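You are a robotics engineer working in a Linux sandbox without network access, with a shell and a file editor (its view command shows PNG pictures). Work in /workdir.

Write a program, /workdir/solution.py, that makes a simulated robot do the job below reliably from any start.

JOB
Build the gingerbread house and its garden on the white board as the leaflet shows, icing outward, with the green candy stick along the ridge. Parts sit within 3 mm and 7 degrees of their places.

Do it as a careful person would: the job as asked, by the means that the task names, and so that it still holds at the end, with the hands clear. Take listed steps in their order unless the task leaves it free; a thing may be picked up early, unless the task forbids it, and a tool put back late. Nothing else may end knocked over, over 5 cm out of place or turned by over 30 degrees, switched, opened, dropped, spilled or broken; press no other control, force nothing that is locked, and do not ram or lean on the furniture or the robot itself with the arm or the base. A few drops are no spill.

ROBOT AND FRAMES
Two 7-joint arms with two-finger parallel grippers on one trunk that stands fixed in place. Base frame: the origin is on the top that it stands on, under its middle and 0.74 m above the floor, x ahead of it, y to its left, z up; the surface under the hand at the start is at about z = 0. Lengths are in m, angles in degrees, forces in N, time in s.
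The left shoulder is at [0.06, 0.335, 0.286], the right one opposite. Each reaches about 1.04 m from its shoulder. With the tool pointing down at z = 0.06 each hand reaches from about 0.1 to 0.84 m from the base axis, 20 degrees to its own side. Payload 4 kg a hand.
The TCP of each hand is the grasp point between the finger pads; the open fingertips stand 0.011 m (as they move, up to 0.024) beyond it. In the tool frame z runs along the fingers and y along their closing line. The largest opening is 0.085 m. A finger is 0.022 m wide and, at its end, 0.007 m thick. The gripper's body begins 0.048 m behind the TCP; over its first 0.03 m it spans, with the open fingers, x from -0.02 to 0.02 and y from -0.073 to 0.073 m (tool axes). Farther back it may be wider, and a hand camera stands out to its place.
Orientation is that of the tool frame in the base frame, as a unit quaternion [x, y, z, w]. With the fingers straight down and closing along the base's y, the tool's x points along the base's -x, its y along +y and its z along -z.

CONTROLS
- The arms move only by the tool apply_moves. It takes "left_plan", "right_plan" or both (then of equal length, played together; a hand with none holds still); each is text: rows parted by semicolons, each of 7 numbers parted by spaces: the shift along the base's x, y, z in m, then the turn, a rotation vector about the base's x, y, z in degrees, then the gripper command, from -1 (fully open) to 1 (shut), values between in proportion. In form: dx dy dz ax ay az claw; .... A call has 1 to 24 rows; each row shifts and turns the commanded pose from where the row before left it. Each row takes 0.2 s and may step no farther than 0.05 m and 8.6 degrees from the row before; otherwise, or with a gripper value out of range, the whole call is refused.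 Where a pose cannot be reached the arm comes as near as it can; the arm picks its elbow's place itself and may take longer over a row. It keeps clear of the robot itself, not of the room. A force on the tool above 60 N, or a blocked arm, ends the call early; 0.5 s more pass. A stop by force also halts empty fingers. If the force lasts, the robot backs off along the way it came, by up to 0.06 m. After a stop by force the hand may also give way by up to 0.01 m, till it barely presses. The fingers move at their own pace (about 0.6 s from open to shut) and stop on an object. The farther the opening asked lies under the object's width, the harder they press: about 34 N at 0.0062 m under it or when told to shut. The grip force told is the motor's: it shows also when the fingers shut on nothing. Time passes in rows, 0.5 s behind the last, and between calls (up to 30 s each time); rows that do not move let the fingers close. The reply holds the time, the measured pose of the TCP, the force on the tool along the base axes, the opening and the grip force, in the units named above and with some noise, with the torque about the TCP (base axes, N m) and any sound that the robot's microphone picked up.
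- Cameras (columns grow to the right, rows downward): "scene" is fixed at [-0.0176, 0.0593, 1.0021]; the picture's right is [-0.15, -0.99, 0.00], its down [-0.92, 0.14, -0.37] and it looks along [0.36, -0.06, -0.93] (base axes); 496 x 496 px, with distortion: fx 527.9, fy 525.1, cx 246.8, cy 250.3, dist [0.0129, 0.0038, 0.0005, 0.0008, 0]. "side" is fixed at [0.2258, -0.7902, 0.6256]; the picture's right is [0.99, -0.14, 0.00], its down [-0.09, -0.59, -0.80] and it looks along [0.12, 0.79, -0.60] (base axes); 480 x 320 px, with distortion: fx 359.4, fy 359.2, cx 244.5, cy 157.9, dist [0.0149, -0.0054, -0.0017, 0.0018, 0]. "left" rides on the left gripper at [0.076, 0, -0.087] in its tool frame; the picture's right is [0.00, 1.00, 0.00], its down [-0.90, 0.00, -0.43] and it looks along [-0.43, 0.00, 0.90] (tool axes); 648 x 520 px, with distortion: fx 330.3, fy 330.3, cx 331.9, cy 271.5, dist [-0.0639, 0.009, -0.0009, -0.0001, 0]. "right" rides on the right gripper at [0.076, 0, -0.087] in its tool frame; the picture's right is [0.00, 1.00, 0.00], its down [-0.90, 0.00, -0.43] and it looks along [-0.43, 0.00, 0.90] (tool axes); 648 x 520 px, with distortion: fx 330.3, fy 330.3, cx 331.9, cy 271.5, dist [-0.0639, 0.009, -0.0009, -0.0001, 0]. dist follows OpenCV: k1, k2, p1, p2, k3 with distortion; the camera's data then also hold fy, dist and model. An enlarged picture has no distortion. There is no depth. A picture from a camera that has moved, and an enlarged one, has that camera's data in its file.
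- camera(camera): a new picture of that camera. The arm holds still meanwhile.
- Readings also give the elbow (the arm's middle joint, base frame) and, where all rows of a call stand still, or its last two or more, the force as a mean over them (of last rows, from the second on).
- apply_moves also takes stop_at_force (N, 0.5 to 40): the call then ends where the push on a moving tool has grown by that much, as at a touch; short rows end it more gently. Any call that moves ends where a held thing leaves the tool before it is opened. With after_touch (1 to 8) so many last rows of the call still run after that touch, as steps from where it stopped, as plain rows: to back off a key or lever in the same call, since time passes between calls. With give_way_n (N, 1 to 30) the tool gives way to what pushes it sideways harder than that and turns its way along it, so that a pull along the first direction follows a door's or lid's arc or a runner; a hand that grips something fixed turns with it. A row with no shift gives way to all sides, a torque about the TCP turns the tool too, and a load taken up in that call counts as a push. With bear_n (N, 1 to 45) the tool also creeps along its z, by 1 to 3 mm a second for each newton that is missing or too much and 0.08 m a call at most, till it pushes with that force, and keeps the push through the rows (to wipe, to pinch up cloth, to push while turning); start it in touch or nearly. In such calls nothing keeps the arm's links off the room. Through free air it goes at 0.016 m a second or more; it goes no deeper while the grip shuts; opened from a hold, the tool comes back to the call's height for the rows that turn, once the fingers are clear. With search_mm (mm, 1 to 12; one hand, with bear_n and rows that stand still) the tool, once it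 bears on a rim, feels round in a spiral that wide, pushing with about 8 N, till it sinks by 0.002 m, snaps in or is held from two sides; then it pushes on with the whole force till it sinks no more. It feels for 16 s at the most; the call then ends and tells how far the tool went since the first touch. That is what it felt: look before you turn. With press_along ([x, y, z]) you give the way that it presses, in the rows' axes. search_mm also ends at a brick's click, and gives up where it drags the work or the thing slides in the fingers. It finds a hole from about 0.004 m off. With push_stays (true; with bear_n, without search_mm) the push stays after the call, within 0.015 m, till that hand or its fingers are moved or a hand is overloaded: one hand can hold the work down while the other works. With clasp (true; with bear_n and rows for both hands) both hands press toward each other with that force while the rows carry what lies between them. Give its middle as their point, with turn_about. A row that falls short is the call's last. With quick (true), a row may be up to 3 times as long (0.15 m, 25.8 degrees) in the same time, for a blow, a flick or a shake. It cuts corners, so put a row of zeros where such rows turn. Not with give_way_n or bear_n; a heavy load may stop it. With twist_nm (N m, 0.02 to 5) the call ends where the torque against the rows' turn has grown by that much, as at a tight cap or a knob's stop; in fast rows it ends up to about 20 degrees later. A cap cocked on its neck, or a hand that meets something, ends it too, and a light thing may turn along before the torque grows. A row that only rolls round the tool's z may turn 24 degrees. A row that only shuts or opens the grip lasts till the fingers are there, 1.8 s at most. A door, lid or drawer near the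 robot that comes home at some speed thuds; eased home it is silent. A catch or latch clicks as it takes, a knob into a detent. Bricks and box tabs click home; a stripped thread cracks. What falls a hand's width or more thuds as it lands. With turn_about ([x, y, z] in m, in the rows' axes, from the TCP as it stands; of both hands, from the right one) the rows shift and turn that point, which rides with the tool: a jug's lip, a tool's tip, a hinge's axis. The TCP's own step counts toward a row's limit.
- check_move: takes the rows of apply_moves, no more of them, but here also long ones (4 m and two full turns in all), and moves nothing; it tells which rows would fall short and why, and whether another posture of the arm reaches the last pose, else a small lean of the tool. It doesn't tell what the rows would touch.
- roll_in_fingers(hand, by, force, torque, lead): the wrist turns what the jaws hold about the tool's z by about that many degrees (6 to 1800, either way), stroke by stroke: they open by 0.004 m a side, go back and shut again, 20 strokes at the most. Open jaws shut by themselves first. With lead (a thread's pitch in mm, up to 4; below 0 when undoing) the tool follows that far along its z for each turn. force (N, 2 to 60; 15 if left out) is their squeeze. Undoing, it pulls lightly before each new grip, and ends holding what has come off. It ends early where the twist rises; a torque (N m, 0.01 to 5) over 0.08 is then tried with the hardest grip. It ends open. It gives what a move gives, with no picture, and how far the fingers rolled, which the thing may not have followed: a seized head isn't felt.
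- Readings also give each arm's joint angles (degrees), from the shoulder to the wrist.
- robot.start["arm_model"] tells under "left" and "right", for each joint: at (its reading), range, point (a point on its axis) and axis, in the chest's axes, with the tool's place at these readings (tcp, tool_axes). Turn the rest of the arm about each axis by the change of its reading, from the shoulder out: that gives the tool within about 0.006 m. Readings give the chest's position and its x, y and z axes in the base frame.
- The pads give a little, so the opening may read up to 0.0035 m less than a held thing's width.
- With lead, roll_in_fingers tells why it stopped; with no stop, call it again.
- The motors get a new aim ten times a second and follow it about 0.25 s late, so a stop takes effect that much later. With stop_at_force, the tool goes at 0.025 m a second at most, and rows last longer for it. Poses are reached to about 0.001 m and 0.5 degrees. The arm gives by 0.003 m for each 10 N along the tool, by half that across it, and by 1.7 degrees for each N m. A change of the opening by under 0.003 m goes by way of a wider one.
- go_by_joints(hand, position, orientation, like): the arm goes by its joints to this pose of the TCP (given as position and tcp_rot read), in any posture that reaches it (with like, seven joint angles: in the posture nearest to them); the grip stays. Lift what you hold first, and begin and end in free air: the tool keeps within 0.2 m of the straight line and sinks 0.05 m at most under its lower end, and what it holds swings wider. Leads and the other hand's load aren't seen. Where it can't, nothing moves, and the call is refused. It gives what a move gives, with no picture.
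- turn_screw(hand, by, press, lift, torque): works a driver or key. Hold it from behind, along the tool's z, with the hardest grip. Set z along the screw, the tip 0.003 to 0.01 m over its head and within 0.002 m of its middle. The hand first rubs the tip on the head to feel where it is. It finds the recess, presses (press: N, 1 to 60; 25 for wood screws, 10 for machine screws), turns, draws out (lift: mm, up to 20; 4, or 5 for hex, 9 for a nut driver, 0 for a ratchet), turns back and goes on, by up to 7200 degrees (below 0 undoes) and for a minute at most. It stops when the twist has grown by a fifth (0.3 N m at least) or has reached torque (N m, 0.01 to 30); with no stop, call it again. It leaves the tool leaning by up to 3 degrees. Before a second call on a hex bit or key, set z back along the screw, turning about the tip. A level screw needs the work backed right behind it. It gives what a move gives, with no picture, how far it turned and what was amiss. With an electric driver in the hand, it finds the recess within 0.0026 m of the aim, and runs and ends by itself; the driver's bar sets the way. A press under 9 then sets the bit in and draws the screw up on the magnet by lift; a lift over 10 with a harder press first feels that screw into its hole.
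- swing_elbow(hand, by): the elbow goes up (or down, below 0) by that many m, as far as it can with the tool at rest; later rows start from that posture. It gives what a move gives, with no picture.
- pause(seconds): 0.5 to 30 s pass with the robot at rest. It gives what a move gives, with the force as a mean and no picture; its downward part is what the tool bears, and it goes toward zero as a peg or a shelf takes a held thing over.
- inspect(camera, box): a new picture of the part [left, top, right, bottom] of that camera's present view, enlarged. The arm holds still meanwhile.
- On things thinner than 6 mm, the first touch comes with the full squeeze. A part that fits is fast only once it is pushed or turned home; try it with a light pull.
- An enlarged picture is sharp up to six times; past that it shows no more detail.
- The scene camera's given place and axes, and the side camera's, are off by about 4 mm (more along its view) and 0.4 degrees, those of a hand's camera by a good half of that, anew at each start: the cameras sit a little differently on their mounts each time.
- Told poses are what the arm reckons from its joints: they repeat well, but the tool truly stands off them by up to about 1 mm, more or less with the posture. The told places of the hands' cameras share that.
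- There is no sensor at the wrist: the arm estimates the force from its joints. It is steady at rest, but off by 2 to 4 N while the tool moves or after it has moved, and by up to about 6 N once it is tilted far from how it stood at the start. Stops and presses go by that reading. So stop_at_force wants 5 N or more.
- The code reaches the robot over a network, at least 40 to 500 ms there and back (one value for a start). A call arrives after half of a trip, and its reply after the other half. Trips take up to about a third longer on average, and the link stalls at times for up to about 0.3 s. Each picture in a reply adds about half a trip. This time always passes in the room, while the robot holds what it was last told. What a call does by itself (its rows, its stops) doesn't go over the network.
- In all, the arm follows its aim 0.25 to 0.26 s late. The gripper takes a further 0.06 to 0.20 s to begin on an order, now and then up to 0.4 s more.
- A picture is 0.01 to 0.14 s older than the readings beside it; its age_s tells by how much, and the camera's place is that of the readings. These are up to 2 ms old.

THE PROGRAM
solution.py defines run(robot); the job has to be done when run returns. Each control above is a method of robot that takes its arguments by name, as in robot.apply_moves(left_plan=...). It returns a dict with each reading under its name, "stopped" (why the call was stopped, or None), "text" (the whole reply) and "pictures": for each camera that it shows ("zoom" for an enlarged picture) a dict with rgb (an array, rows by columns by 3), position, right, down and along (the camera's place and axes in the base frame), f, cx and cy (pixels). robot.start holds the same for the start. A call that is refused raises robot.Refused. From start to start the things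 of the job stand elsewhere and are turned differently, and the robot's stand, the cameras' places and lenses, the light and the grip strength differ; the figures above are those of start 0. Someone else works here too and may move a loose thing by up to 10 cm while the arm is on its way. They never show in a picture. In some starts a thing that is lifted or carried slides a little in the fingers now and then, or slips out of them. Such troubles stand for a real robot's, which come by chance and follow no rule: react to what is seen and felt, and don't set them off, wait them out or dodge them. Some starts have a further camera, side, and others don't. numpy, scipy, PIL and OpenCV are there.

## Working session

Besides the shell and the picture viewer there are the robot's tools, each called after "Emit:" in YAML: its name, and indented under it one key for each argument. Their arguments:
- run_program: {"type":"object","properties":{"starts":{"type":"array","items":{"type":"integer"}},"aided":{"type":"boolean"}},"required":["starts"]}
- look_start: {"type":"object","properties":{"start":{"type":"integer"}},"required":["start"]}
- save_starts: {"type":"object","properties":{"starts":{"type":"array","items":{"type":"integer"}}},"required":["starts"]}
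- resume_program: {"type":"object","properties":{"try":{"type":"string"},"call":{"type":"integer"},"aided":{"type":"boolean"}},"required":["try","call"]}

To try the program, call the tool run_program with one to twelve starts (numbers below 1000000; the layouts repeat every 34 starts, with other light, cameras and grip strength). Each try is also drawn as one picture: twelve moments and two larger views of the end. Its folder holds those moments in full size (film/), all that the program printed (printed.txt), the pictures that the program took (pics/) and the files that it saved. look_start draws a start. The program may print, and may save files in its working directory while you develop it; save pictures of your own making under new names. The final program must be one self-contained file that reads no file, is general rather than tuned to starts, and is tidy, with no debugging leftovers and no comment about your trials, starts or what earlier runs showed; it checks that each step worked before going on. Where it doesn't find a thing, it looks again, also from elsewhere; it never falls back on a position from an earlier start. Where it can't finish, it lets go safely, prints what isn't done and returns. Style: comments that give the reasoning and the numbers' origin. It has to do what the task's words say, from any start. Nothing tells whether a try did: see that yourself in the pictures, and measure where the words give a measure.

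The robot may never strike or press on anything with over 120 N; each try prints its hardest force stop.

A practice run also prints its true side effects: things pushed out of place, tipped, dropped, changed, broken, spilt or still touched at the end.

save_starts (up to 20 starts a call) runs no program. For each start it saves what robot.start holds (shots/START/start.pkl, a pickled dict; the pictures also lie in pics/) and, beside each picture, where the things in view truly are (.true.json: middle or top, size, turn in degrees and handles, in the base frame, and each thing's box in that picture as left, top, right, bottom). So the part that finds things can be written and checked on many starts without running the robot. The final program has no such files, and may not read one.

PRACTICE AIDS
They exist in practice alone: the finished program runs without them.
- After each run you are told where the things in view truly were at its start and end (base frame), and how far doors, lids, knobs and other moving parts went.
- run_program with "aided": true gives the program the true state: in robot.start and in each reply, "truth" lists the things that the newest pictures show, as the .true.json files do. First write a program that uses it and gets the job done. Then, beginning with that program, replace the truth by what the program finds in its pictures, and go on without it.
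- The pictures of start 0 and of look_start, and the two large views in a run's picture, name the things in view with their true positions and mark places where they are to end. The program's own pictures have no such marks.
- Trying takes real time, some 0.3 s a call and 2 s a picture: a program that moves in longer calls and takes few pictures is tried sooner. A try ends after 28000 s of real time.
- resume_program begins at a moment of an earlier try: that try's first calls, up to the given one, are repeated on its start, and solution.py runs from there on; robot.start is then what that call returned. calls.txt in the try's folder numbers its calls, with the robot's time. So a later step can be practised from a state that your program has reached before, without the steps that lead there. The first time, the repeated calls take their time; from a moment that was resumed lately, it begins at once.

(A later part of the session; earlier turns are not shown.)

```bash
cd /workdir; ls runs/040_start398; grep -n "^ *2[3-9][0-9] \|^ *3[0-4][0-9] " runs/040_start398/out.txt | cut -c1-200 | cut -d: -f2- | head -150
```

```text
calls.txt
film
film.png
fits
log.txt
out.txt
pics
printed.txt
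solution.py
state
 231   436 f100  in 0.4 [-0.1  0.3 -0.4 -0.2  0.2 -0.2]
 231   436 f101  held 1.0 147 0.5 0.1 False
 234   440 f102   refit board 1.0 786 [-0.1  0.4 -0.4 -0.1  0.2 -0. ]
 234   440 f103   refit tabbed tree 0.77 228 [ 0.2 -0.2 -0.   0.3  0.  -0.1]
 241   459 f104   refit board 1.0 293 [ 2.9 -1.5 -0.8 -0.  -0.1 -0.4]
 241   459 f105   refit tabbed tree 0.75 540 [ 0.4  0.1 -0.2  0.5 -0.5 -0.2]
 241   459 f106   refit tabbed tree 0.54 526 [ 0.2  1.1 -4.4  0.9 -3.  -2.9]
 241   459 f107   refit tabbed tree 0.43 562 [ 6.  -1.3 -6.   0.1 -2.4  3. ]
 248   480 f108   refit board 0.99 723 [-0.5 -0.4 -0.2 -0.2  0.4  0.1]
 248   480 f109   refit tabbed tree 0.86 733 [ 0.1  0.3 -0.8  0.5 -0.2 -1.3]
 248   480 f110   refit tabbed tree 0.5 788 [-1.3 -1.  -1.  -0.7  1.9  0.7]
 248   480 f111   refit tabbed tree 0.38 844 [ 7.6  0.4 -7.1  1.6 -5.   0.1]
 248   480 f111  verify 3 [-0.   0.1 -0.8  0.5 -0.2 -1.3]
 248   480 f111 plan pointed tree half 4.0 [('leave', 'right', 'pointed tree half')] 49.4 [ 0.   -0.71 -0.71] [-0.  2. 17.]
 253   490 f112   refit small rack 0.98 554 [ 1.1  1.2 -0.7  0.  -0.2  0.1]
 253   490 f113   refit small rack 0.98 558 [ 0.2 -0.1  0.1  0.1 -0.   0. ]
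 253   490 f114   refit pointed tree 0.71 381 [-0.1 -0.  -0.   0.6 -0.   0.1]
 255   495 f114  at [-0.8  0.  -0.1 -0.2  0.3 -0.5]
 256   496 f114  grip 49.4 47.8 49.2 2.3
 260   503 f115   refit board 1.0 580 [ 0.  -0.4 -0.1  0.1  0.1 -0.1]
 260   503 f120  slide 0.68 440 [ 1.  -1.6  1.6 -5.1 -0.1 -1. ]
 260   503 f120 !! pointed tree half: it has slid in the fingers
 265   512 f121   fingers [  1.   139.96]
 265   512 f122   refit pointed tree 0.96 516 [-0.8 -0.   1.1  1.3 -1.4  1.9]
 265   512 f123   refit pointed tree 0.89 518 [-2.7 -1.1  4.   6.8 -3.6  5.4]
 265   512 f124   refit pointed tree 0.89 506 [-0.4  0.2  0.2  0.8 -0.2  0.8]
 265   512 f125   refit pointed tree 0.89 491 [-0.  -0.1 -0.   0.5  0.1  0.2]
 265   512 f126   refit pointed tree 0.91 499 [-1.1  1.7  1.  -2.9 -1.5  1.7]
 265   512 f126  measured [-0.4 -0.9  0.8 -1.6 -2.8  3.7]
 265   512 f126 plan pointed tree half 0.2 [('leave', 'right', 'pointed tree half')] 49.2 [-0.03 -0.67 -0.74] [-1.  5. 17.]
 269   522 f127   refit board 0.99 767 [ 0.1  0.5 -0.  -0.  -0.   0.1]
 269   522 f132  slide 0.73 382 [ 0.5 -0.5 -0.1 -1.5  0.6 -0.3]
 269   522 f132 !! pointed tree half: it has slid in the fingers
 274   531 f133   fingers [  0.98 135.88]
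 274   531 f134   refit pointed tree 0.86 523 [ 0.7  0.6 -1.8 -1.7  0.5 -0.9]
 274   531 f135   refit pointed tree 0.89 509 [ 0.5  0.5 -0.9  0.1  0.8 -1.1]
 274   531 f136   refit pointed tree 0.88 512 [-0.  -0.   0.6  1.5  0.3 -0.1]
 274   531 f137   refit pointed tree 0.85 517 [ 0.4 -0.  -0.1  0.3  0.5 -0.5]
 274   531 f138   refit pointed tree 0.89 495 [-0.7 -0.4  1.9  2.1 -0.4  1.2]
 274   531 f138  measured [-0.1  0.3  0.1  0.4  0.1  0.3]
 274   531 f138 plan pointed tree half 0.2 [('leave', 'right', 'pointed tree half')] 49.2 [-0.02 -0.67 -0.74] [-1.  5. 17.]
 278   540 f139   refit board 0.99 740 [-0.3 -0.3 -0.1  0.  -0.  -0.1]
 278   540 f144  slide 0.75 388 [ 0.3 -0.4 -0.  -1.2  0.6  0.1]
 284   547 f145   refit pointed tree 0.71 348 [-1.8  0.5  1.7 -3.9  6.2 -6.2]
 284   547 f145   line [0 0 0] [-0.5 -0.1 -0.1]
 286   548 f150  slide 0.7 410 [ 0.4 -0.4  0.2 -1.4  0.7 -0.1]
 288   553 f150  in 0.1 [ 0.4  0.4 -0.1 -0.1 -0.1  0.1]
 288   553 f155  slide 0.89 252 [-0.5 -0.4 -3.2 -1.4 -0.1  0.7]
 291   556 f156   refit board 0.97 570 [ 0.1  1.1 -0.3 -0.3  0.1  0.4]
 291   556 f157   refit pointed tree 0.65 441 [-0.8  1.8  0.  -0.1  0.6 -0.1]
 295   564 f158   refit board 1.0 876 [0.6 0.1 0.6 0.2 0.  0. ]
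 295   564 f159   refit pointed tree 0.9 527 [-1.6  0.5 -3.9  0.6 -0.2  0.1]
 295   564 f159  verify 2 [-1.7  0.1 -3.9  0.6 -0.2  0.1]
 295   564 f159 plan pointed tree half 2.8 [('leave', 'right', 'pointed tree half')] 49.4 [ 0.   -0.71 -0.71] [-0.  2. 17.]
 300   573 f160   refit board 0.97 630 [ 0.1  1.2  0.1 -0.1  0.   0.2]
 300   573 f161   refit pointed tree 0.91 385 [ 3.7 -0.3  0.3 -0.4 -0.3 -0.2]
 302   578 f161  at [-0.2  0.3 -0.2  0.3 -0.3  0.1]
 303   579 f161  grip 49.4 47.8 48.0 0.1
 305   582 f161  grip 49.4 47.0 48.5 3.6
 311   594 f162   fingers [  0.99 136.67]
 311   594 f163   refit pointed tree 0.91 499 [-5.1 -1.   1.2  5.2 -3.5  5.4]
 311   594 f164   refit pointed tree 0.9 501 [-5.8 -1.   2.2  7.1 -4.1  5.9]
 311   594 f165   refit pointed tree 0.89 485 [-0.3 -0.  -0.1  0.9  0.1  0.4]
 311   594 f166   refit pointed tree 0.9 484 [ 0.  -0.1 -0.2  0.4  0.2 -0. ]
 311   594 f167   refit pointed tree 0.82 513 [ 1.6  1.   1.4 -3.8  1.9 -4. ]
 311   594 f167  measured [-2.7  0.1  1.8  1.4 -1.6  1.4]
 311   594 f167 plan pointed tree half 0.2 [('leave', 'right', 'pointed tree half')] 48.7 [ 0.02 -0.69 -0.73] [-0.  6. 17.]
 315   604 f168   refit board 0.99 759 [-0.1 -0.9 -0.2  0.   0.1 -0. ]
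 315   604 f173  slide 0.69 389 [ 1.   1.6  2.2  5.2  0.5 -0.8]
 315   604 f173 !! pointed tree half: it has slid in the fingers
 320   613 f174   fingers [  0.99 135.51]
 320   613 f175   refit pointed tree 0.95 465 [ 0.8 -0.7 -3.6  1.1  3.9 -1.2]
 320   613 f176   refit pointed tree 0.92 497 [-1.3 -1.3 -0.9  5.2  1.1  3. ]
 320   613 f177   refit pointed tree 0.92 533 [-0.4  0.2  0.7  1.5 -0.2  0.5]
 320   613 f178   refit pointed tree 0.9 521 [-0.2 -0.5 -0.1  1.3  0.   0.4]
 320   613 f179   refit pointed tree 0.95 474 [ 0.   0.  -0.1 -0.2  0.  -0.1]
 320   613 f179  measured [-1.1  0.4 -1.7  0.9  3.9 -1.3]
 320   613 f179 plan pointed tree half 0.2 [('leave', 'right', 'pointed tree half')] 48.7 [ 0.04 -0.73 -0.68] [ 0.  4. 15.]
 324   623 f180   refit board 1.0 568 [ 0.  -0.3 -0.1  0.   0.  -0. ]
 324   623 f185  slide 0.65 367 [ 0.   4.   1.9 12.9  0.3  0.4]
 324   623 f185 !! pointed tree half: it has slid in the fingers
 329   632 f186   fingers [  1.   134.09]
 329   632 f187   refit pointed tree 0.96 493 [ 0.2 -0.  -0.2 -0.1  0.2 -0.2]
 329   632 f188   refit pointed tree 0.92 494 [-2.  -0.7  2.4  4.1 -2.8  4.3]
 329   632 f189   refit pointed tree 0.92 531 [-0.4  0.   0.8  2.  -0.1  0.2]
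 329   632 f190   refit pointed tree 0.91 519 [-0.2 -0.4 -0.   1.1  0.   0.5]
 329   632 f191   refit pointed tree 0.96 491 [-0.   0.  -0.  -0.2  0.  -0.1]
 329   632 f191  measured [ 0.1 -0.  -0.1 -0.3  0.2 -0.3]
 329   632 f191 plan pointed tree half 0.2 [('leave', 'right', 'pointed tree half')] 48.7 [ 0.04 -0.74 -0.68] [ 0.  4. 15.]
 333   642 f192   refit board 1.0 574 [ 0.1  0.  -0.   0.   0.  -0. ]
 333   642 f197  slide 0.65 384 [ 0.   3.9  1.9 12.5  0.2  0.4]
 333   642 f197 !! pointed tree half: it has shifted too far in the fingers
 338   648 f198   refit pointed tree 0.24 290 [ 2.1  1.6  0.7 -8.2  2.4 -5.2]
 338   648 f198 !! pointed tree half: it slipped out of the fingers
 341   650 f198 over board 0.9 0.89 [3. 0.]
 341   650 f198 over large rack 0.85 0.86 [4. 0.]
 341   650 f198 over small rack 0.97 0.97 [3. 0.]
 341   650 f198 over leaflet 0.14 0.24 [69. 31.]
 342   650 f198  strays [(2.5, array([  99., -596.,   30.]))]
 348   663 f199   refit small rack 1.0 575 [-1.3 -0.6  0.3  0.2  0.4 -0. ]
 348   663 f200   refit small rack 1.0 841 [-1.2 -0.8  0.   0.   0.3  0. ]
 348   663 f200  tries pointed tree []
 348   663 f222  tries pointed tree [-0.66 -0.36  0.23 -0.4  -0.12 -0.64 -0.2  -0.53  0.17 -0.36 -0.21]
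 348   663 f222  made out pointed tree 0.23 [ 139. -554.   85.] [-0.41 -0.38 -0.83]
```

```bash
cd /workdir && cat meas.py | head -60; cat src/g_kit.py
```

```text
import pickle,numpy as np,cv2
from scipy.spatial.transform import Rotation as Rot
from mont import mont
np.set_printoptions(precision=4,suppress=True,linewidth=200)
def proj(p,P):
    d=np.asarray(P)-p['position']; z=d@p['along']; x=d@p['right']/z; y=d@p['down']/z
    if 'dist' in p and p['dist'] is not None:
        k1,k2,p1,p2,k3=p['dist']; r=x*x+y*y; s=1+k1*r+k2*r*r
        x,y=x*s+2*p1*x*y+p2*(r+2*x*x), y*s+p1*(r+2*y*y)+2*p2*x*y
    return np.stack([p['cx']+p['f']*x,p['cy']+p.get('fy',p['f'])*y],-1)
def rect(p,O,U,V,ur,vr,s,grid=10):
    u=np.arange(ur[0]*s,ur[1]*s)/s; v=np.arange(vr[1]*s,vr[0]*s,-1)/s
    P=O+u[None,:,None]*U*1e-3+v[:,None,None]*V*1e-3
    m=proj(p,P).astype(np.float32)
    im=cv2.remap(np.ascontiguousarray(p['rgb'][:,:,::-1]),m[...,0],m[...,1],cv2.INTER_CUBIC)
    if grid:
        o=im.copy()
        for a in range(-(-ur[0]//grid)*grid,ur[1],grid):
            x=int((a-ur[0])*s); cv2.line(o,(x,0),(x,9999),(255,255,0),1); cv2.putText(im,str(a),(x+2,12),0,.4,(0,0,0),1);cv2.putText(o,str(a),(x+2,12),0,.4,(0,0,0),1)
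        for a in range(-(-vr[0]//grid)*grid,vr[1],grid):
            y=int((vr[1]-a)*s); cv2.line(o,(0,y),(9999,y),(255,255,0),1); cv2.putText(im,str(a),(2,y-2),0,.4,(0,0,0),1);cv2.putText(o,str(a),(2,y-2),0,.4,(0,0,0),1)
        im=cv2.addWeighted(im,.6,o,.4,0)
    return im
def load(f): 
    L=pickle.load(open(f,'rb')); return L,{p['tag']:p for p in L}
def tcp(p,h): return np.array(p['state'][h+'_position']),Rot.from_quat(p['state'][h+'_tcp_rot']).as_matrix()
# ---------------------------------------------------------------- where the parts go, and how they can be held

ROUND = ("stick", "lollipop")  # their turn about their own axis means nothing
# How the candy lies on a level surface; the lollipop rests on its head and the end of its stick.
LYING = {"stick": [shift(65, 0, 5.5) @ turn(y=-90)], "lollipop": [shift(40, 0, 2.5) @ turn(y=-81)],
         "cane": [shift(50, 0, 4) @ turn(y=-90) @ turn(z=roll) for roll in (90, -90)]}
FLAT = [shift(z=PLATE) @ turn(x=angle) for angle in (90, -90)]  # and a plate


class Seat:
    """A place for a part on a base (None: the table): its poses there (more than one if it is symmetric),
    for how many mm it is guided on its way in, and that way. releases tell how far off its place it may
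    be let go, to settle by its own weight; the first is the best."""

    def __init__(self, name, kind, poses, depth, way=(0, 0, -1), releases=(np.eye(4),), base="board"):
        self.name, self.kind, self.poses, self.depth = name, kind, poses, depth
        self.way, self.releases, self.base = vec(*way), releases, base
        self.hole = kind in LYING and depth > 10


def spun(T, count):
    return [T @ turn(z=360 * k / count) for k in range(count)]


HOUSE = shift(-25, 25)  # the middle of the house on the board
HOLE_DEPTH = 15
HOVER = 22  # a part is lined up this far before the point where its seat begins to guide it
HALF_IN = (np.eye(4), shift(z=5))  # a plate that is half way in its slot drops home by itself


def roof_seat(name, yaw):
    # The lugs are centred 54 mm down the slope, and the holes 36.7 mm over the roof's lower edge.
    slope = HOUSE @ turn(z=yaw) @ SLOPE
    lying = pose(vec((0, 0, -1), (1, 0, 0), (0, -1, 0)), (54 + 36.7, 0, PLATE))
    # Once the other roof is on, the lower finger has to stay above that one. The roof is then let go resting on
    # the gables' eaves, 79.2 mm down the slope, with its upper edge raised and the lugs half way in its holes.
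    raised = slope @ shift(79.2 - 0.6) @ turn(y=12.5) @ shift(-79.2) @ inv(slope)
    return Seat(name, "roof", [slope @ lying], 10, -slope[:3, 2], (np.eye(4), raised))


# The stick lies in the groove between the roofs' upper edges, where there is no room for the fingers.
RIDGE = [HOUSE @ flat(0, 0, yaw, 111.5) @ turn(y=-90) @ shift(z=-65) for yaw in (90, -90)]

# The leaflet's steps in their order, in the board's frame; the front of the house looks along -y.
STEPS = [
    [Seat("left wall", "wall", [flat(-65, 25, -90)], 10), Seat("right wall", "wall", [flat(15, 25, 90)], 10)],
    [Seat("window gable", "window gable", [flat(-25, 70, 180)], 59),
     Seat("door gable", "door gable", [flat(-25, -20, 0)], 59)],
    [Seat("door", "door", [flat(-25, -30, 0)], 10, releases=HALF_IN)],
    [Seat("tabbed tree half", "tabbed tree", spun(shift(85, 35), 2), 10)],
    [Seat("pointed tree half", "pointed tree", spun(flat(85, 35, 90), 2), 62)],
    [roof_seat("left roof", 180), roof_seat("right roof", 0)],
    [Seat("candy stick", "stick", RIDGE, 2, releases=[shift(z=4.5)])],
    [Seat("left fence", "fence", spun(shift(-79, -82), 2), 10),
     Seat("right fence", "fence", spun(shift(29, -82), 2), 10)],
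    [Seat("left cane", "cane", [flat(-55, -58, 180, -HOLE_DEPTH)], HOLE_DEPTH),
     Seat("right cane", "cane", [flat(5, -58, 0, -HOLE_DEPTH)], HOLE_DEPTH),
     Seat("lollipop", "lollipop", spun(shift(95, -60, -HOLE_DEPTH), 12), HOLE_DEPTH)],
]


def rack_seat(rack, kind, T):
    return Seat(f"its place in the {rack}", kind, [T], 18 if kind in LYING else 11, base=rack)


def openings_for(kind):
    """The slots and holes in which a part of this kind can stand."""
    corners, seats = SHAPES[kind].corners, []
    bottom = corners[:, 2].min()
    foot = np.abs(corners[corners[:, 2] < bottom + 5, 0]).max()
    for base in SLOTS:
        if kind in LYING:
            depth = HOLE_DEPTH if base == "board" else 18
            seats += [Seat(f"a hole of the {base}", kind, spun(shift(x, y, -depth), 8), depth, base=base)
                      for x, y, radius in HOLES[base] if 0 < radius - foot < 1]
        else:
            seats += [Seat(f"a slot of the {base}", kind, spun(flat(x, y, yaw, 0 if bottom < -5 else -11), 2), 11,
                           releases=HALF_IN, base=base) for x, y, yaw, half in SLOTS[base] if half > foot]
    return seats


class Grasp:
    """The tool's pose in a part's frame, the part's width there, and how much less it is liked than the best."""

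    def __init__(self, T, width, cost):
        self.T, self.width, self.cost = T, width, cost

    def opening(self, picking):
        return min(self.width + (6 if not picking else 20 if self.width > 31 else 11), 85)


def grasps(middle, closing, angle, width, cost, beyond=10):
    """Fingers closing along the part's x or y, leaning by angle from its z, with their tips this far
    beyond middle. The camera can be on either side."""
    lean = turn(y=angle) if closing == "y" else turn(x=angle) @ turn(z=90)
    T = shift(*middle) @ lean @ DOWN @ shift(z=beyond - finger_tip(width))
    return [Grasp(T @ turn(z=yaw), width, cost) for yaw in (0, 180)]


def fan(middle, closing, angles, width, cost=0.0, beyond=10):
    """Upright is best: the arm reaches that most easily, and the pads then square the part's weight."""
    return [g for a in angles for g in grasps(middle, closing, a, width, cost + abs(a) / 50, beyond)]


def fallen(z, width, angles=(45, 60, 90), gaps=(1, 2.2), half=PLATE, T=np.eye(4), cost=1.5):
    """Grasps across a part that lies flat and is twice half thick. The fingers end gaps over the ground, at
    this z of the part."""
    found = []
    for angle, side, gap in itertools.product(angles, (1, -1), gaps):
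        c, s = np.cos(np.radians(angle)), np.sin(np.radians(angle))
        found += grasps((0, 0, z - 14 * c), "x", angle * side, width, cost + gap, (half - gap - 8.5 * abs(c)) / s)
    return [Grasp(T @ g.T, width, g.cost) for g in found]


def kit_grasps():
    leans, thick = (0, 15, -15, 30, -30, 45, -45, 60, -60), 2 * PLATE
    gables = fan((0, 0, 85), "y", leans, thick)
    for side in (1, -1):
        gables += fan((15 * side, 0, 72), "y", (30 * side, 45 * side, 60 * side), thick, 0.2)
    # No finger fits between the door and its gable, so the door goes in held by its two side edges.
    doors = fan((0, 0, 33), "y", leans, thick) + fan((0, 0, 22), "x", (0, -15, -30, -45), 32, 0.5, 4)
    for angle, z in ((15, 7), (17, 7), (22, 8), (30, 10)):
        # The pads' nearest corners end 2.2 mm before the gable, which hides the door from a camera on its side.
        before, over = grasps((0, 4.5 - 11 * np.cos(np.radians(angle)), z), "x", angle, 32, angle / 50, 0)
        over.cost += 2
        doors += [before, over]
    # The fingers must not reach the roofs beside the stick: their lowest corner is 5 mm under its axis.
    sticks = []
    for angle in (35, 45, 55, 70, 90):
        c, s = np.cos(np.radians(angle)), np.sin(np.radians(angle))
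        sticks += grasps((0, 0, 78), "y", angle, 11, abs(angle - 50) / 40, (5 - 11 * c) / s)
    # A lollipop's thin stick gets the full squeeze, which can crack it, so the head is taken where there is room.
    # With the pads 4 mm off the head's middle, one finger can come down right beside the stick.
    # The fingers stay 1.5 mm over the table that it lies on.
    lollipops = []
    for angle, (twist, off) in itertools.product((30, 45, 60, 75, 90, 105, 120, 135),
                                                 ((0, 0), (35, 0), (-35, 0), (52, 4), (-52, 4))):
        over, under = (Grasp(shift(z=67) @ turn(x=twist) @ g.T, 26, 1.5 + abs(twist) / 70 + off / 4)
                       for g in grasps(apply(turn(y=angle), vec(-off, 0, 0)), "y", angle, 26, 0, 5))
        over.cost += 0.7 * (twist != 0 or angle < 60)  # the head or a finger then hides the stick from the camera
        lollipops += [over, under]
    for angle, z, beyond in ((45, 31, 1), (52, 35, 2), (60, 38, 3), (68, 40, 4.5), (80, 41, 6), (120, 35, 6), (150, 20, 6)):
        lollipops += grasps((0, 0, z), "y", angle, 5, 12 + abs(angle - 60) / 30, beyond)
    # The roof leaves no room for a finger behind a cane, so it goes in held across its hook. The roof ends 15 mm
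    # from its middle. The farther the pads reach past that middle, the more it can turn before it falls out.
    canes = fan((10, 0, 70), "y", leans, 8) + fan((0, 0, 33), "y", (-60, -80), 8, 0, 3)
    for side in (1, -1):
        for (angle, beyond), reach in itertools.product(((8, 8), (15, 9), (22, 9), (30, 8), (45, 6)), (8.5, 6)):
            middle = apply(shift(11, 0, 63.5) @ turn(x=angle * side), vec(0, (reach - 11) * side, 0))
            across = grasps(middle, "x", angle * side, 30.4, 0.3 + angle / 50 + (8.5 - reach) / 5, beyond)
            # Taken askew, it can be got out again when its hook has come to point at the roof.
            canes += across + [Grasp(shift(11) @ turn(z=twist) @ shift(-11) @ g.T, 29.8, g.cost + 4)
                               for g in across for twist in (11, -11) if 10 <= angle <= 30 and reach == 6]
        # A cane that lies is taken by its shaft, with 1.2 mm between the fingers and the table.
        for angle, beyond in ((45, -4.8), (60, -1.7), (90, 2.8)):
            canes += grasps((0, 0, 24), "x", angle * side, 8, 4, beyond)
    return {
        # Off its middle, a wall leaves room for the knuckles beside the peak of the gable behind it.
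        # One that has fallen is spanned from its tab to its top, and then passed to the other hand.
        "wall": ([g for x in (0, 26, -26) for g in fan((x, 0, 49), "y", leans, thick, abs(x) / 80)]
                 + [g for x in (10, -10) for g in fallen(0, 69, [90], T=shift(x, 0, 24.5) @ turn(y=90))]),
        "door gable": gables, "window gable": gables, "door": doors + fallen(18, 32),
        "roof": fan((0, 0, 76), "y", leans + (24, -24), thick),
        "stick": sticks, "lollipop": lollipops,
        # Off its middle, a fence leaves room for the fingers' links beside the roof.
        "fence": ([g for x, z in ((0, 22), (14, 26), (-14, 26)) for g in fan((x, 0, z), "y", leans, thick, abs(x) / 40)]
                  + fan((0, 0, 22), "x", (0, 20, -20, 35, -35), 56, 1.8, 8) + fallen(13, 56)),
        "tabbed tree": fan((0, 0, 48), "y", leans, thick) + fallen(25, 49.4),
        # The fingers come down onto the other half, which is 62 mm high.
        "pointed tree": (fan((0, 0, 64), "y", (0,), thick, 0, 0) + fan((0, 0, 65.5), "y", (15, -15), thick, 0.2, 0)
                         + fan((0, 0, 67.5), "y", (30, -30), thick, 0.4, 0) + fallen(25, 49.4)),
        "cane": canes,
    }


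def rescue_grasps():
    """Further grasps, from all sides, for a part that has fallen among other things."""
    angles = (25, 45, 65, 90, 115, 135, 155)
    return {"cane": [g for z in (5, 15, 25, 35, 45) for g in fallen(z, 8, angles, [1.2], 4, cost=4)],
            "stick": [g for z in (6, 25, 45, 65, 85, 105, 124) for g in fallen(z, 11, angles, [1.2], 5.5, turn(z=90), 4)],
            "door": [g for z in (6, 26) for g in fallen(z, 32, angles, [1], cost=4)] + fallen(0, 56, [90], T=shift(z=18) @ turn(y=90), cost=4),
            "fence": fallen(13, 56, (25, 115, 135, 155), [1], cost=4) + fallen(0, 44, angles, [1], T=shift(z=12) @ turn(y=90), cost=4),
            "tabbed tree": fallen(0, 72, [90], T=shift(z=26) @ turn(y=90), cost=4) + fallen(25, 49.4, (115, 135), cost=4),
            "wall": [g for x in (10, -10) for g in fallen(0, 69, (55, 125), T=shift(x, 0, 24.5) @ turn(y=90), cost=4)],
            "door gable": [g for x in (34.5, -34.5) for g in fallen(15, 43, [90], T=shift(x), cost=4)]}


GRASPS, RESCUES = kit_grasps(), rescue_grasps()
```

```bash
cd /workdir && tail -11 o1.txt; grep "plan " runs/040_start398/out.txt | cut -c1-220; cat t88.py; cat src/h_plan.py | head -c 26000
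```

```text
23: [door 4.6 lRy45,lRx30 g3] 11s
24: [door 6.2 lRy30,lLx15 g1] [right can 14.9 lRx45,lLx15 g3] [left cane 7.5 lRx8 g4] 112s
25: [door 7.2 lLx15,lLx30 g3] [right can 3.7 lRx30,lLx15 g5] 17s
26: [door 4.6 lRy45,lRx30 g3] [lollipop 6.6 lLy120h,lRy45h g9] 14s
27: [door 5.2 lLx15,lRx15 g1] 16s
28: [door 7.4 lLy30,lLx30 g3] [left cane 1.7 lLx22 g5] [right can 4.3 lRy0,lLx22 g5] [lollipop 5.7 lRy64h g9] 110s
29: [door 4.7 lRy45,lLx30 g3] 29s
30: [right can 3.1 lLx8 g2] 16s
31: [door 5.0 lLy0,lLx15 g1] [left fenc 2.4 lLy0 g1] [right can 2.3 lRx8 g4] 18s
32: 16s
33: [left cane 1.6 lRx22 g5] 18s
  49   111 f41 plan left wall 1.4 [('leave', 'left', 'left wall')] 6.6 [-0.26  0.   -0.97] [24.  0. 40.]
  77   157 f50 plan right wall 1.6 [('leave', 'right', 'right wall')] 6.6 [ 0.  0. -1.] [-26.   0.  40.]
 107   217 f59 plan window gable 1.7 [('leave', 'left', 'window gable')] 6.6 [-0.5   0.   -0.87] [-5.  0. 77.]
 131   264 f67 plan door gable 0.5 [('leave', 'left', 'door gable')] 6.6 [ 0.  0. -1.] [ 0.  0. 76.]
 152   294 f75 plan door 6.2 [('leave', 'right', 'a slot of the large rack'), ('take', 'left', 'a slot of the large rack'), ('leave', 'left', 'door')] 6.6 [-0.5   0.   -0.87] [-5.  0. 25.]
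 178   343 f84 plan door 3.6 [('leave', 'left', 'door')] 32 [ 0.    0.26 -0.97] [ 0. -6.  7.]
 209   399 f94 plan tabbed tree half 0.9 [('leave', 'right', 'tabbed tree half')] 6.6 [-0.5   0.   -0.87] [-5.  0. 40.]
 248   480 f111 plan pointed tree half 4.0 [('leave', 'right', 'pointed tree half')] 49.4 [ 0.   -0.71 -0.71] [-0.  2. 17.]
 265   512 f126 plan pointed tree half 0.2 [('leave', 'right', 'pointed tree half')] 49.2 [-0.03 -0.67 -0.74] [-1.  5. 17.]
 274   531 f138 plan pointed tree half 0.2 [('leave', 'right', 'pointed tree half')] 49.2 [-0.02 -0.67 -0.74] [-1.  5. 17.]
 295   564 f159 plan pointed tree half 2.8 [('leave', 'right', 'pointed tree half')] 49.4 [ 0.   -0.71 -0.71] [-0.  2. 17.]
 311   594 f167 plan pointed tree half 0.2 [('leave', 'right', 'pointed tree half')] 48.7 [ 0.02 -0.69 -0.73] [-0.  6. 17.]
 320   613 f179 plan pointed tree half 0.2 [('leave', 'right', 'pointed tree half')] 48.7 [ 0.04 -0.73 -0.68] [ 0.  4. 15.]
 329   632 f191 plan pointed tree half 0.2 [('leave', 'right', 'pointed tree half')] 48.7 [ 0.04 -0.74 -0.68] [ 0.  4. 15.]
from dev import *
r,s,n,name=int(sys.argv[1]),int(sys.argv[2]),int(sys.argv[3]),sys.argv[4]
H=ls(r,s,n); room=H.room; seat=SEATS[name]
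parts=[p for p in room.parts if p.kind==seat.kind and not p.done]
t=time.time()
try: c,_,st=room.choose(parts,seat); print(c,[(s.task,s.arm.name,s.seat and s.seat.name,s.grasp.width,round(s.grasp.cost,1)) for s in st])
except Failed: print('!!')
print(len(room.dead_ends),time.time()-t)
# ---------------------------------------------------------------- planning

HANDS_APART = 12
BACK = 60  # the fingers come in, and leave, straight along their own axis over this distance


class Arm:
    """What is known of one arm: its model, its last readings and what it holds."""

    def __init__(self, name, start):
        chest = pose(np.array(start["chest axes"]).T, 1000 * np.array(start["chest position"]))
        self.name, self.chain, self.load = name, Chain(start["arm_model"][name], chest), None
        self.mount_error, self.bias, self.pictures = np.eye(4), np.zeros(3), 0
        self.claw, self.held_width, self.held_grip = -1.0, 0.0, 0.0
        self.read(start)
        self.trail = [self.q]  # the postures by which it came; they lead back out of a tight corner
        x, y, z = self.chain.shoulder
        self.column = [span((x, y, 0), (x, y, z), 50), span((x, y, z), (x, y, z), 68)]
        # Parked, the hand hangs on the far side of its shoulder, above everything on the table.
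        out = flat(x, y, 100 * np.sign(y)) @ shift(280, 0, 450)
        postures, _ = self.chain.postures(np.array([out @ turn(z=a) @ DOWN for a in range(0, 360, 10)]), (0,))
        self.parked = postures[np.abs(postures[:, [0, 2, 4, 6]]).sum(1).argmin()]

    def read(self, reply):
        def value(key):
            return np.array(reply[f"{self.name}_{key}"], float)
        self.T = pose(Rotation.from_quat(value("tcp_rot")).as_matrix(), 1000 * value("position") + self.bias)
        self.q, self.width, self.force = value("joint angles"), 1000 * float(value("gripper_width")), value("ft_force")
        self.grip = float(value("grasp_force"))

    def follow(self, camera):
        """The told TCP and the told camera can disagree by 2 mm. All is measured by the camera, so that counts."""
        tool, self.pictures = camera @ inv(HAND_CAMERA), self.pictures + 1
        self.bias += (tool - self.T)[:3, 3] / min(self.pictures, 4)
        self.T = tool

    def is_parked(self):
        return near(self.T, self.chain.forward(self.parked)[0][0], 20, 10)

    def resting(self):
        """Its posture while the other arm works. The robot picks the elbow's place itself, so that is read if it can be."""
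        return self.q if self.is_parked() else self.parked

    def body(self, q, width, load=None):
        """The solids of the gripper, its load and the two long links, and their poses in each posture."""
        T, points, axes = self.chain.forward(q)
        hand = gripper_boxes(width) + (load.boxes(load.local) if load else [])
        links = [span((0, -20, -self.chain.upper + 170), (0, 20, 0), 60), span((0, -12, 0), (0, 12, self.chain.fore), 55)]
        solids = Solids(hand + links)
        elbows = np.tile(np.eye(4), (len(T), 2, 1, 1))
        along = unit(np.diff(points[:, [1, 3, 5]], axis=1))
        hinge = np.broadcast_to(axes[:, 3:4], along.shape)
        elbows[..., :3, :] = np.stack([np.cross(hinge, along), hinge, along, np.broadcast_to(points[:, 3:4], along.shape)], 3)
        return solids, np.concatenate([T[:, None] @ solids.T[:-2], elbows @ solids.T[-2:]], 1)

    def boxes(self, q, margin=20):
        """The arm as the other one has to see it; the robot itself keeps some 20 mm between the two."""
        solids, frames = self.body(q, self.width, self.load)
        return list(zip(frames[0], solids.half, solids.radius + margin))

    def spheres(self):
        """Balls along the arm, to tell where it hides the table from a camera."""
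        points = self.chain.forward(self.q)[1][0]
        joints = [points[1] * (1, 1, 0), points[1], points[3], points[5], apply(self.T, vec(0, 0, -40))]
        return [(centre, 62) for a, b in zip(joints, joints[1:]) for centre in np.linspace(a, b, 14)]

    def gaps(self, q, fixed, width, load=None):
        solids, frames = self.body(q, width, load)
        return solids.gaps(frames, fixed)

    def easiest(self, tools, count):
        """Up to count postures for each of the tool poses, with the number of the pose that each reaches."""
        q, index = self.chain.postures(tools)
        order = np.lexsort((self.strain(q), index))
        order = order[np.arange(len(order)) - np.searchsorted(index[order], index[order]) < count]
        q, fine = self.chain.refine(q[order], tools[index[order]])
        fine &= self.chain.slack(q) > 5
        return q[fine], index[order][fine]

    def strain(self, q):
        """A cost for postures near a joint's limit, with the wrist straight or behind the post, or the elbow low."""
        _, points, _ = self.chain.forward(q)
        hinge = unit(np.cross(points[:, 3] - points[:, 1], points[:, 5] - points[:, 1]))
        twisted = (np.abs(q[:, [0, 2, 4]]).max(1) - 110).clip(0) / 30 + (60 - points[:, 5, 0]).clip(0) / 100
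        return ((20 - self.chain.slack(q)).clip(0) ** 2 / 100 + (25 - np.abs(q[:, 5])).clip(0) / 12
                + hinge[:, 2] ** 2 + twisted)


def travel(a, b):
    """A cost for going from posture a to posture b."""
    return (np.abs(a - b) * (1, 1, 1, 1, 1, 1, 0.5)).max(-1) / 250


class Stop:
    """One arm at one pose T of a part, with its postures before and after. There it takes the part,
    offers it to the other arm, or leaves it at a seat: in the pose place on the seat's base, by this release."""

    def __init__(self, task, arm, grasp, T, cost, before, after, seat=None):
        self.task, self.arm, self.grasp, self.T, self.seat = task, arm, grasp, T, seat
        self.place = self.release = None
        self.cost, self.before, self.after = cost, before, after


def joined(picks, plans):
    """Puts each pick before the best of the plans that begin with the same arm and grasp.

    A plan is a cost and a list of stops. The result is sorted, the cheapest first.
    """
    groups, found = {}, []
    for cost, stops in plans:
        groups.setdefault((stops[0].arm, stops[0].grasp), []).append((cost, stops[0].before, stops))
    groups = {key: [np.array(column) for column in list(zip(*group))[:2]] + [group] for key, group in groups.items()}
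    for pick in picks:
        if (pick.arm, pick.grasp) in groups:
            costs, befores, group = groups[pick.arm, pick.grasp]
            costs = costs + travel(pick.after, befores) + pick.cost + pick.grasp.cost + travel(pick.arm.q, pick.before)
            found.append((costs.min(), [pick] + group[costs.argmin()][2]))
    return sorted(found, key=lambda plan: plan[0])


class Room:
    """The two arms, the things on the table and the parts of the kit."""

    def __init__(self, start):
        self.arms = [Arm(name, start) for name in HANDS]
        self.things, self.parts = {}, []
        # What the hands' cameras see of the robot behind the things.
        self.backdrop = Shape().tube([(-15, 0), (-110, 680)], 25, "room").block((-70, -27, 0), (73, 27, 105), "room")
        for arm in self.arms:
            self.backdrop.tube([(0, 0), (0, 330)], 48, "room", shift(*arm.chain.shoulder[:2]))
        self.backdrop.finish()
        # Until the things on the table are found, they could be anywhere; the leaflet is the highest.
        self.unknown = [span((-200, -900, 0), (1100, 900, 270))]
        self.setbacks = []  # tool poses at which an arm has failed; they are liked less from then on
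        self.dead_ends = []  # stops to which no free way was found, while one plan is being looked for

    def other(self, arm):
        return self.arms[arm is self.arms[0]]

    def on(self, base):
        return [part for part in self.parts if part.base is base]

    def bases(self):
        return [thing for thing in self.things.values() if thing.kind != "leaflet"]

    def known(self):
        return list(self.things.values()) + [part for part in self.parts if not part.lost]

    def furniture(self, *without):
        things = [t for t in self.known() if t not in without and t.base not in self.arms]
        robot = POST + self.arms[0].column + self.arms[1].column
        return [TABLE] + robot + self.unknown + [box for thing in things for box in thing.boxes()]

    def frame(self, seat):
        return self.things[seat.base].T if seat.base else np.eye(4)

    def way_out(self, seat):
        """The straight step that frees a part from this seat, or from wherever it lies."""
        return -(seat.depth + HOVER) * self.frame(seat)[:3, :3] @ seat.way if seat else vec(0, 0, HOVER + 5)

    def stops(self, task, part, poses, choices, seat):
        """All ways to take a part from these poses, or to leave it there, with one of these grasps."""
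        fixed, found = Solids(self.furniture(part)), []
        outs = [shift(*d) for d in np.linspace(0, self.way_out(seat), 4)]
        backs = [shift(z=-d) for d in (0, 6, 15, 30, BACK)]
        pairs = list(itertools.product(choices, poses))
        tools = np.array([T @ grasp.T for grasp, T in pairs])
        gaps = np.empty(len(pairs))
        for width in {grasp.width for grasp in choices}:
            these = np.flatnonzero([grasp.width == width for grasp, _ in pairs])
            opening = pairs[these[0]][0].opening(task == "take")
            # The open fingers end where the shut ones will, and come back as they shut.
            sweeps = ((width, outs @ tools[these, None]), (opening, tools[these, None] @ backs))
            each = [(Solids(gripper_boxes(w)), T.reshape(-1, 1, 4, 4)) for w, T in sweeps]
            gaps[these] = np.hstack([s.gaps(T @ s.T, fixed, 7.0).reshape(len(these), -1) for s, T in each]).min(1)
        free = np.flatnonzero(gaps > 0.5)
        for arm in self.arms if len(free) else ():
            q, index = arm.easiest(tools[free], 3)
            index = free[index]
            (out, fine_out), (back, fine_back) = (arm.chain.refine(q, T, 5) for T in
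                                                  (outs[-1] @ tools[index], tools[index] @ backs[-1]))
            ends = (back, q, out)
            costs = np.max([arm.strain(e) for e in ends], 0) + (4 - gaps[index]).clip(0) ** 2 / 12 + (7 - gaps[index]) / 8
            fine = fine_out & fine_back & (np.min([arm.chain.slack(e) for e in ends], 0) > 5) & (costs < 5)
            # The gripper was tried above; here it is the links' turn, and the other arm's.
            others = Solids(self.other(arm).boxes(self.other(arm).resting()))
            for e in ends:
                if fine.any():
                    solids, frames = arm.body(e[fine], 20)
                    links = Solids(list(zip(solids.T, solids.half, solids.radius))[-2:])
                    fine[fine] = np.minimum(links.gaps(frames[:, -2:], fixed), solids.gaps(frames, others)) > 0
            for T in (T for who, T in self.setbacks if who is arm):
                costs += 2 * (np.abs((tools[index] - T)[:, :3] * (100, 100, 100, 1)).max((1, 2)) < 15)
            before, after = (back, out) if task == "take" else (out, back)
            found += [Stop(task, arm, *pairs[index[k]], costs[k], before[k], after[k], seat) for k in np.flatnonzero(fine)]
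        return [stop for stop in found if self.promising(stop)]

    def promising(self, stop):
        """Whether the stop differs from all dead ends: by its arm, its place, or by 30 degrees in a joint."""
        return not any(stop.arm is end.arm and near(stop.T, end.T, 30, 180) and np.abs(stop.before - end.before).max() < 30
                       for end in self.dead_ends)

    def picks(self, part, T, choices, seat):
        poses = [T]
        if part.kind in ROUND:
            poses = spun(T, 12) if abs(T[2, 2]) > 0.7 else [level(T) @ turn(z=roll) for roll in (0, 20, -20)]
        return self.stops("take", part, poses, choices, seat)

    def placings(self, part, seat, poses, choices):
        """Plans that consist of leaving the held part at the seat."""
        found = []
        for k, release in enumerate(seat.releases):
            over = self.frame(seat) @ release
            for stop in self.stops("leave", part, [over @ T for T in poses], choices, seat):
                stop.release, stop.place = release, inv(over) @ stop.T
                found.append((stop.cost + 1.5 * k, [stop]))
        return found

    def free_spots(self, part):
        """A spot of the table before each arm that is well clear of everything."""
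        spots = np.array([shift(x, y, 0) for x, y, _ in grid(range(150, 520, 40), range(-520, 521, 40), [0])])
        room = Solids([span((0, 0, 0), (0, 0, 100))]).gaps(spots @ shift(z=50), Solids(self.furniture(part)[1:]), 150.0)
        return [spots[np.argmax(room - np.linalg.norm(spots[:, :2, 3] - (300, y), axis=1) / 4)] for y in (200, -200)]

    def spare_seats(self, part):
        """Where a part can wait to be taken anew: in a free opening or, if it is candy or has fallen, on the table."""
        seats = openings_for(part.kind)
        for spot in self.free_spots(part) if part.kind in LYING or part.astray else ():
            poses = [T @ lying for T in spun(spot, 8) for lying in LYING.get(part.kind, FLAT)]
            seats.append(Seat("the table", part.kind, poses, 0, releases=[shift(z=2)], base=None))
        own = Solids(part.boxes(np.eye(4)))
        for seat in seats:
            others = Solids(self.furniture(part, self.things.get(seat.base))[1:])
            seat.poses = [T for T in seat.poses if own.gaps(self.frame(seat) @ T @ own.T, others)[0] > 8]
        return [seat for seat in seats if seat.poses]

    def openings_near(self, part, centre):
        """The seats, with their poses, in which the part would stand near this point."""
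        seats = [seat for seats in STEPS for seat in seats if seat.kind == part.kind] + openings_for(part.kind)
        return [(seat, T) for seat in seats for T in seat.poses[:1 if part.kind in ROUND and seat.hole else None]
                if np.linalg.norm(apply(self.frame(seat) @ T, part.shape.middle) - centre) < 40]

    def regrasps(self, part, plans, choices):
        """Plans that leave the held part at a spare seat, from where one of the given plans takes it on."""
        found, needed = [], list({stops[0].grasp: None for _, stops in plans})
        for seat in self.spare_seats(part) if plans else ():
            for T in seat.poses[:1] if part.kind in ROUND and seat.base else seat.poses:
                for rest, stops in joined(self.picks(part, self.frame(seat) @ T, needed, seat), plans)[:1]:
                    poses = seat.poses if part.kind in ROUND and seat.base else [T]
                    rest += 3 if seat.base == "board" else 1 if seat.base or part.kind in LYING else 4
                    found += [(cost + rest, first + stops) for cost, first in self.placings(part, seat, poses, choices)]
        return found

    def handovers(self, part, giver, grasp, plans):
        """Plans in which the other hand takes the part out of this one, in free air before the robot."""
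        taker, found = self.other(giver), []
        plans = [plan for plan in plans if plan[1][0].arm is taker]
        best = {}
        for cost, stops in plans:
            best[stops[0].grasp] = min(best.get(stops[0].grasp, np.inf), cost + stops[0].grasp.cost)
        giving = Solids([(grasp.T @ T, half, radius) for T, half, radius in gripper_boxes(grasp.opening(False))])
        fixed = Solids(self.furniture(part))
        for second in sorted(best, key=best.get):
            taking = Solids(gripper_boxes(second.opening(True)))
            ways = np.array([second.T @ shift(z=-d) for d in (0, 20, BACK)])
            if taking.gaps(ways[:, None] @ taking.T, giving).min() < HANDS_APART:
                continue
            # Each wrist is on its own arm's side; the pair can still turn about the line between the two.
            across = unit(second.T[:3, 2] - grasp.T[:3, 2]) * np.sign(giver.chain.shoulder[1])
            ahead = unit(np.cross(across, vec(0.3, 0.5, 0.8)))
            pair = inv(pose(np.c_[ahead, across, np.cross(ahead, across)], part.shape.middle))
            poses = np.array([flat(x, 0, yaw, 320) @ turn(y=pitch) @ pair
                              for x, yaw, pitch in grid((300, 400), (0, 30, -30), range(0, 360, 30))])
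            (gives, i), (takes, j) = giver.easiest(poses @ grasp.T, 1), taker.easiest(poses @ second.T, 1)
            both, i, j = np.intersect1d(i, j, return_indices=True)
            gives, takes, poses = gives[i], takes[j], poses[both]
            backs, fine = taker.chain.refine(takes, poses @ ways[-1], 5)
            costs = giver.strain(gives) + np.maximum(taker.strain(takes), taker.strain(backs)) + 1
            for k in np.argsort(costs)[:6]:
                solids, frames = giver.body(gives[k], grasp.width)
                obstacles = Solids(self.furniture(part) + list(zip(frames[0], solids.half, solids.radius)))
                if (fine[k] and solids.gaps(frames, fixed)[0] > 25
                        and taker.gaps(np.array([takes[k], backs[k]]), obstacles, second.width).min() > HANDS_APART):
                    offer = Stop("offer", giver, grasp, poses[k], 0, gives[k], gives[k])
                    take = Stop("take", taker, second, poses[k], costs[k], backs[k], takes[k])
                    found += [(cost, [offer] + stops) for cost, stops in joined([take], plans)]
                    break
            if len(found) == 3:
                break
        return found

    def plans(self, part, seat):
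        """Ever longer plans that bring the part to the seat, as lists with the cheapest first."""
        choices = GRASPS[part.kind]
        if part.base in self.arms:
            arm, held = part.base, Grasp(inv(part.local), part.base.held_width, 0)
            starts, first = [Stop("hold", arm, held, part.T, 0, arm.q, arm.q)], [held]
        else:
            starts = self.picks(part, part.T, choices + RESCUES.get(part.kind, []) * part.astray, part.seat)
            first = list({stop.grasp: None for stop in starts})
        if not starts:
            return
        yield joined(starts, self.placings(part, seat, seat.poses, first))
        ends = self.placings(part, seat, seat.poses, choices)
        yield joined(starts, self.regrasps(part, ends, first))
        ends += self.regrasps(part, ends, choices)
        best = {(s.arm, s.grasp): None for s in sorted(starts, key=lambda s: s.cost + s.grasp.cost)}
        handovers = filter(None, (self.handovers(part, arm, grasp, ends) for arm, grasp in best))
        yield joined(starts, sum(itertools.islice(handovers, 6), []))
        yield joined(starts, self.regrasps(part, ends, first))

    def passable(self, part, stops):
        """Whether there are free ways from each stop to the next. If not, the stop that is to blame is noted."""
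        def free(start, stop, boxes):
            try:
                if stop.task == "take":
                    self.route(stop.arm, start, stop.before, stop.grasp.opening(True), None, boxes + part.boxes(stop.T))
                elif stop.task != "hold":
                    self.route(stop.arm, start, stop.before, stop.grasp.width, Thing(part.kind, inv(stop.grasp.T)), boxes)
                return True
            except Failed:
                return False

        for last, stop in zip([None] + stops, stops):
            arm, other = stop.arm, self.other(stop.arm)
            boxes = self.furniture(part) + other.boxes(last.after if last and last.task == "offer" else other.resting())
            goes_on = last and last.arm is arm
            if not free(last.after if goes_on else arm.parked if last else arm.q, stop, boxes):
                self.dead_ends.append(last if goes_on and free(arm.parked, stop, boxes) else stop)
                return False
        return True

    def choose(self, parts, seat):
        """The best plan for filling the seat with one of these parts: its cost, the part and the stops.

        A longer plan is only looked for while the shorter ones are awkward. Plans that ran into a dead end
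        may have displaced others, so the search is then made once more without those.
        """
        self.dead_ends = []
        for _ in range(2):
            options, searches = [], [(part, self.plans(part, seat)) for part in parts]
            for limit in (4, 7, 10, np.inf):
                options += [(cost, part, stops) for part, search in searches for cost, stops in next(search, [])]
                options.sort(key=lambda option: option[0])
                while options and options[0][0] < limit and len(self.dead_ends) < 40:
                    cost, part, stops = options.pop(0)
                    if all(map(self.promising, stops)) and self.passable(part, stops):
                        return cost, part, stops
            if not self.dead_ends:
                break
        raise NoWay("no arm can take it to its place")

    def order(self, seats):
        """The seats of one step, each with the parts to choose from.

        Of two like parts, the first one can be in the way of the second, so all four ways are tried.
        """
        pairs = [(seat, [part for part in self.parts if part.kind == seat.kind]) for seat in seats]
        if len(pairs[0][1]) != 2 or any(part.done or part.lost for part in pairs[0][1]) or len(seats) < 2:
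            return pairs
        options = []
        for two_seats, parts in itertools.product(*(itertools.permutations(two) for two in (seats[:2], pairs[0][1]))):
            before = parts[0].local, parts[0].base
            try:
                cost = self.choose(parts[:1], two_seats[0])[0]
                parts[0].local, parts[0].base = two_seats[0].poses[0], self.things["board"]
                options.append((cost + self.choose(parts[1:], two_seats[1])[0], two_seats, parts))
            except Failed:
                pass
            parts[0].local, parts[0].base = before
        if options:
            _, two_seats, parts = min(options, key=lambda option: option[0])
            pairs[:2] = (two_seats[0], parts[:1]), (two_seats[1], parts)
        return pairs

    def route(self, arm, start, goal, width, load, boxes):
        """Postures to pass, in straight lines of the joints, on a way from start to goal between the boxes."""
        fixed, ends = Solids(boxes), np.array([start, goal])
        tools = arm.chain.forward(ends)[0]

        def gaps(q):
            solids, frames = arm.body(q, width, load)
            return solids.distances(frames, fixed)

        # 20 mm of room on the way; less close to an end that has less itself. Under 4 mm, that only goes for
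        # the very boxes which are so near to it.
        end_gaps = gaps(ends)
        end_gaps = np.minimum(end_gaps, np.maximum(end_gaps.min(1, keepdims=True), 4))

        def free(a, b):
            q = np.linspace(a, b, int(np.abs(a - b).max() / 1.5) + 3)
            distances = np.linalg.norm(arm.chain.forward(q)[0][:, None, :3, 3] - tools[:, :3, 3], axis=2)
            return (gaps(q) >= np.minimum((end_gaps - 1 + 0.1 * distances[..., None]).min(1), 20)).all()

        lifts = [shift(z=z) @ shift(*(-back * T[:3, 2])) @ T for T in tools
                 for z, back in ((50, 0), (110, 0), (180, 0), (0, 60), (80, 60))]
        q, good = arm.chain.refine(np.repeat(ends, 5, 0), np.array(lifts), 8)
        nodes, random = np.vstack([ends, q[good & (arm.chain.slack(q) > 3)]]), np.random.default_rng(0)
        blocked, passed = set(), set()
        for spread in (0, 20, 40, 60, 90):
            if spread:
                more = ends[0] + random.random((60, 1)) * (ends[1] - ends[0]) + random.normal(0, spread, (60, 7)) * 0.6
                more = more[(arm.chain.slack(more) > 5) & (arm.chain.forward(more)[0][:, 2, 3] < 550)]
                nodes = np.vstack([nodes, more[arm.gaps(more, fixed, width, load) > 20]]) if len(more) else nodes
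            if spread == 40:
                nodes = np.vstack([nodes, arm.parked, arm.trail[-15:]])
            lengths = np.abs(nodes[:, None] - nodes).max(2) + np.linalg.norm(nodes[:, None] - nodes, axis=2) + 10
            for edge in blocked:
                lengths[edge] = lengths[edge[::-1]] = 0
            for _ in range(150):
                before = dijkstra(lengths, indices=1, return_predecessors=True)[1]
                if before[0] < 0:
                    break
                path = [0]
                while path[-1] != 1:
                    path.append(before[path[-1]])
                for edge in zip(path, path[1:]):
                    if edge not in passed and not free(*nodes[list(edge)]):
                        blocked.add(edge)
                        lengths[edge] = lengths[edge[::-1]] = 0
                        break
                    passed.add(edge)
                else:
                    return nodes[path]
        raise NoWay(f"no free way for the {arm.name} arm")

    def viewpoints(self, arm, points, distance, tilts, liking=None, without=()):
        """Postures from which the hand's camera sees the points past its fingers, with their costs, the best first.

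        liking rates the directions of sight from 0 to 1.
        """
        target, other = points.mean(0), self.other(arm)
        back = shift(*-(HAND_CAMERA[:3, 3] + distance * unit(vec(-0.25, 0, 1))))
        tools = np.array([flat(*target[:2], yaw, target[2]) @ turn(y=tilt) @ DOWN @ back
                          for yaw in range(0, 360, 20) for tilt in tilts])
        eyes, posture = (tools @ HAND_CAMERA)[:, :3, 3], other.q if other.load else other.resting()
        # The lines of sight end a little short, so that a thing doesn't hide its own points.
        starts, ends = np.repeat(eyes, len(points), 0), np.tile(points, (len(eyes), 1))
        solids = Solids(self.furniture(*without) + other.boxes(posture, 0))
        hidden = solids.crossed(starts, ends + (300 if self.unknown else 12) * unit(starts - ends))
        merits = (1 - hidden.reshape(len(eyes), -1).mean(1)) * (liking(unit(target - eyes)) if liking else 1)
        q, index = arm.easiest(tools, 2)
        if not len(q):
            return []
        fine = arm.gaps(q, Solids(self.furniture() + other.boxes(posture)), 60, arm.load) > 25
        costs = arm.strain(q) + t
```

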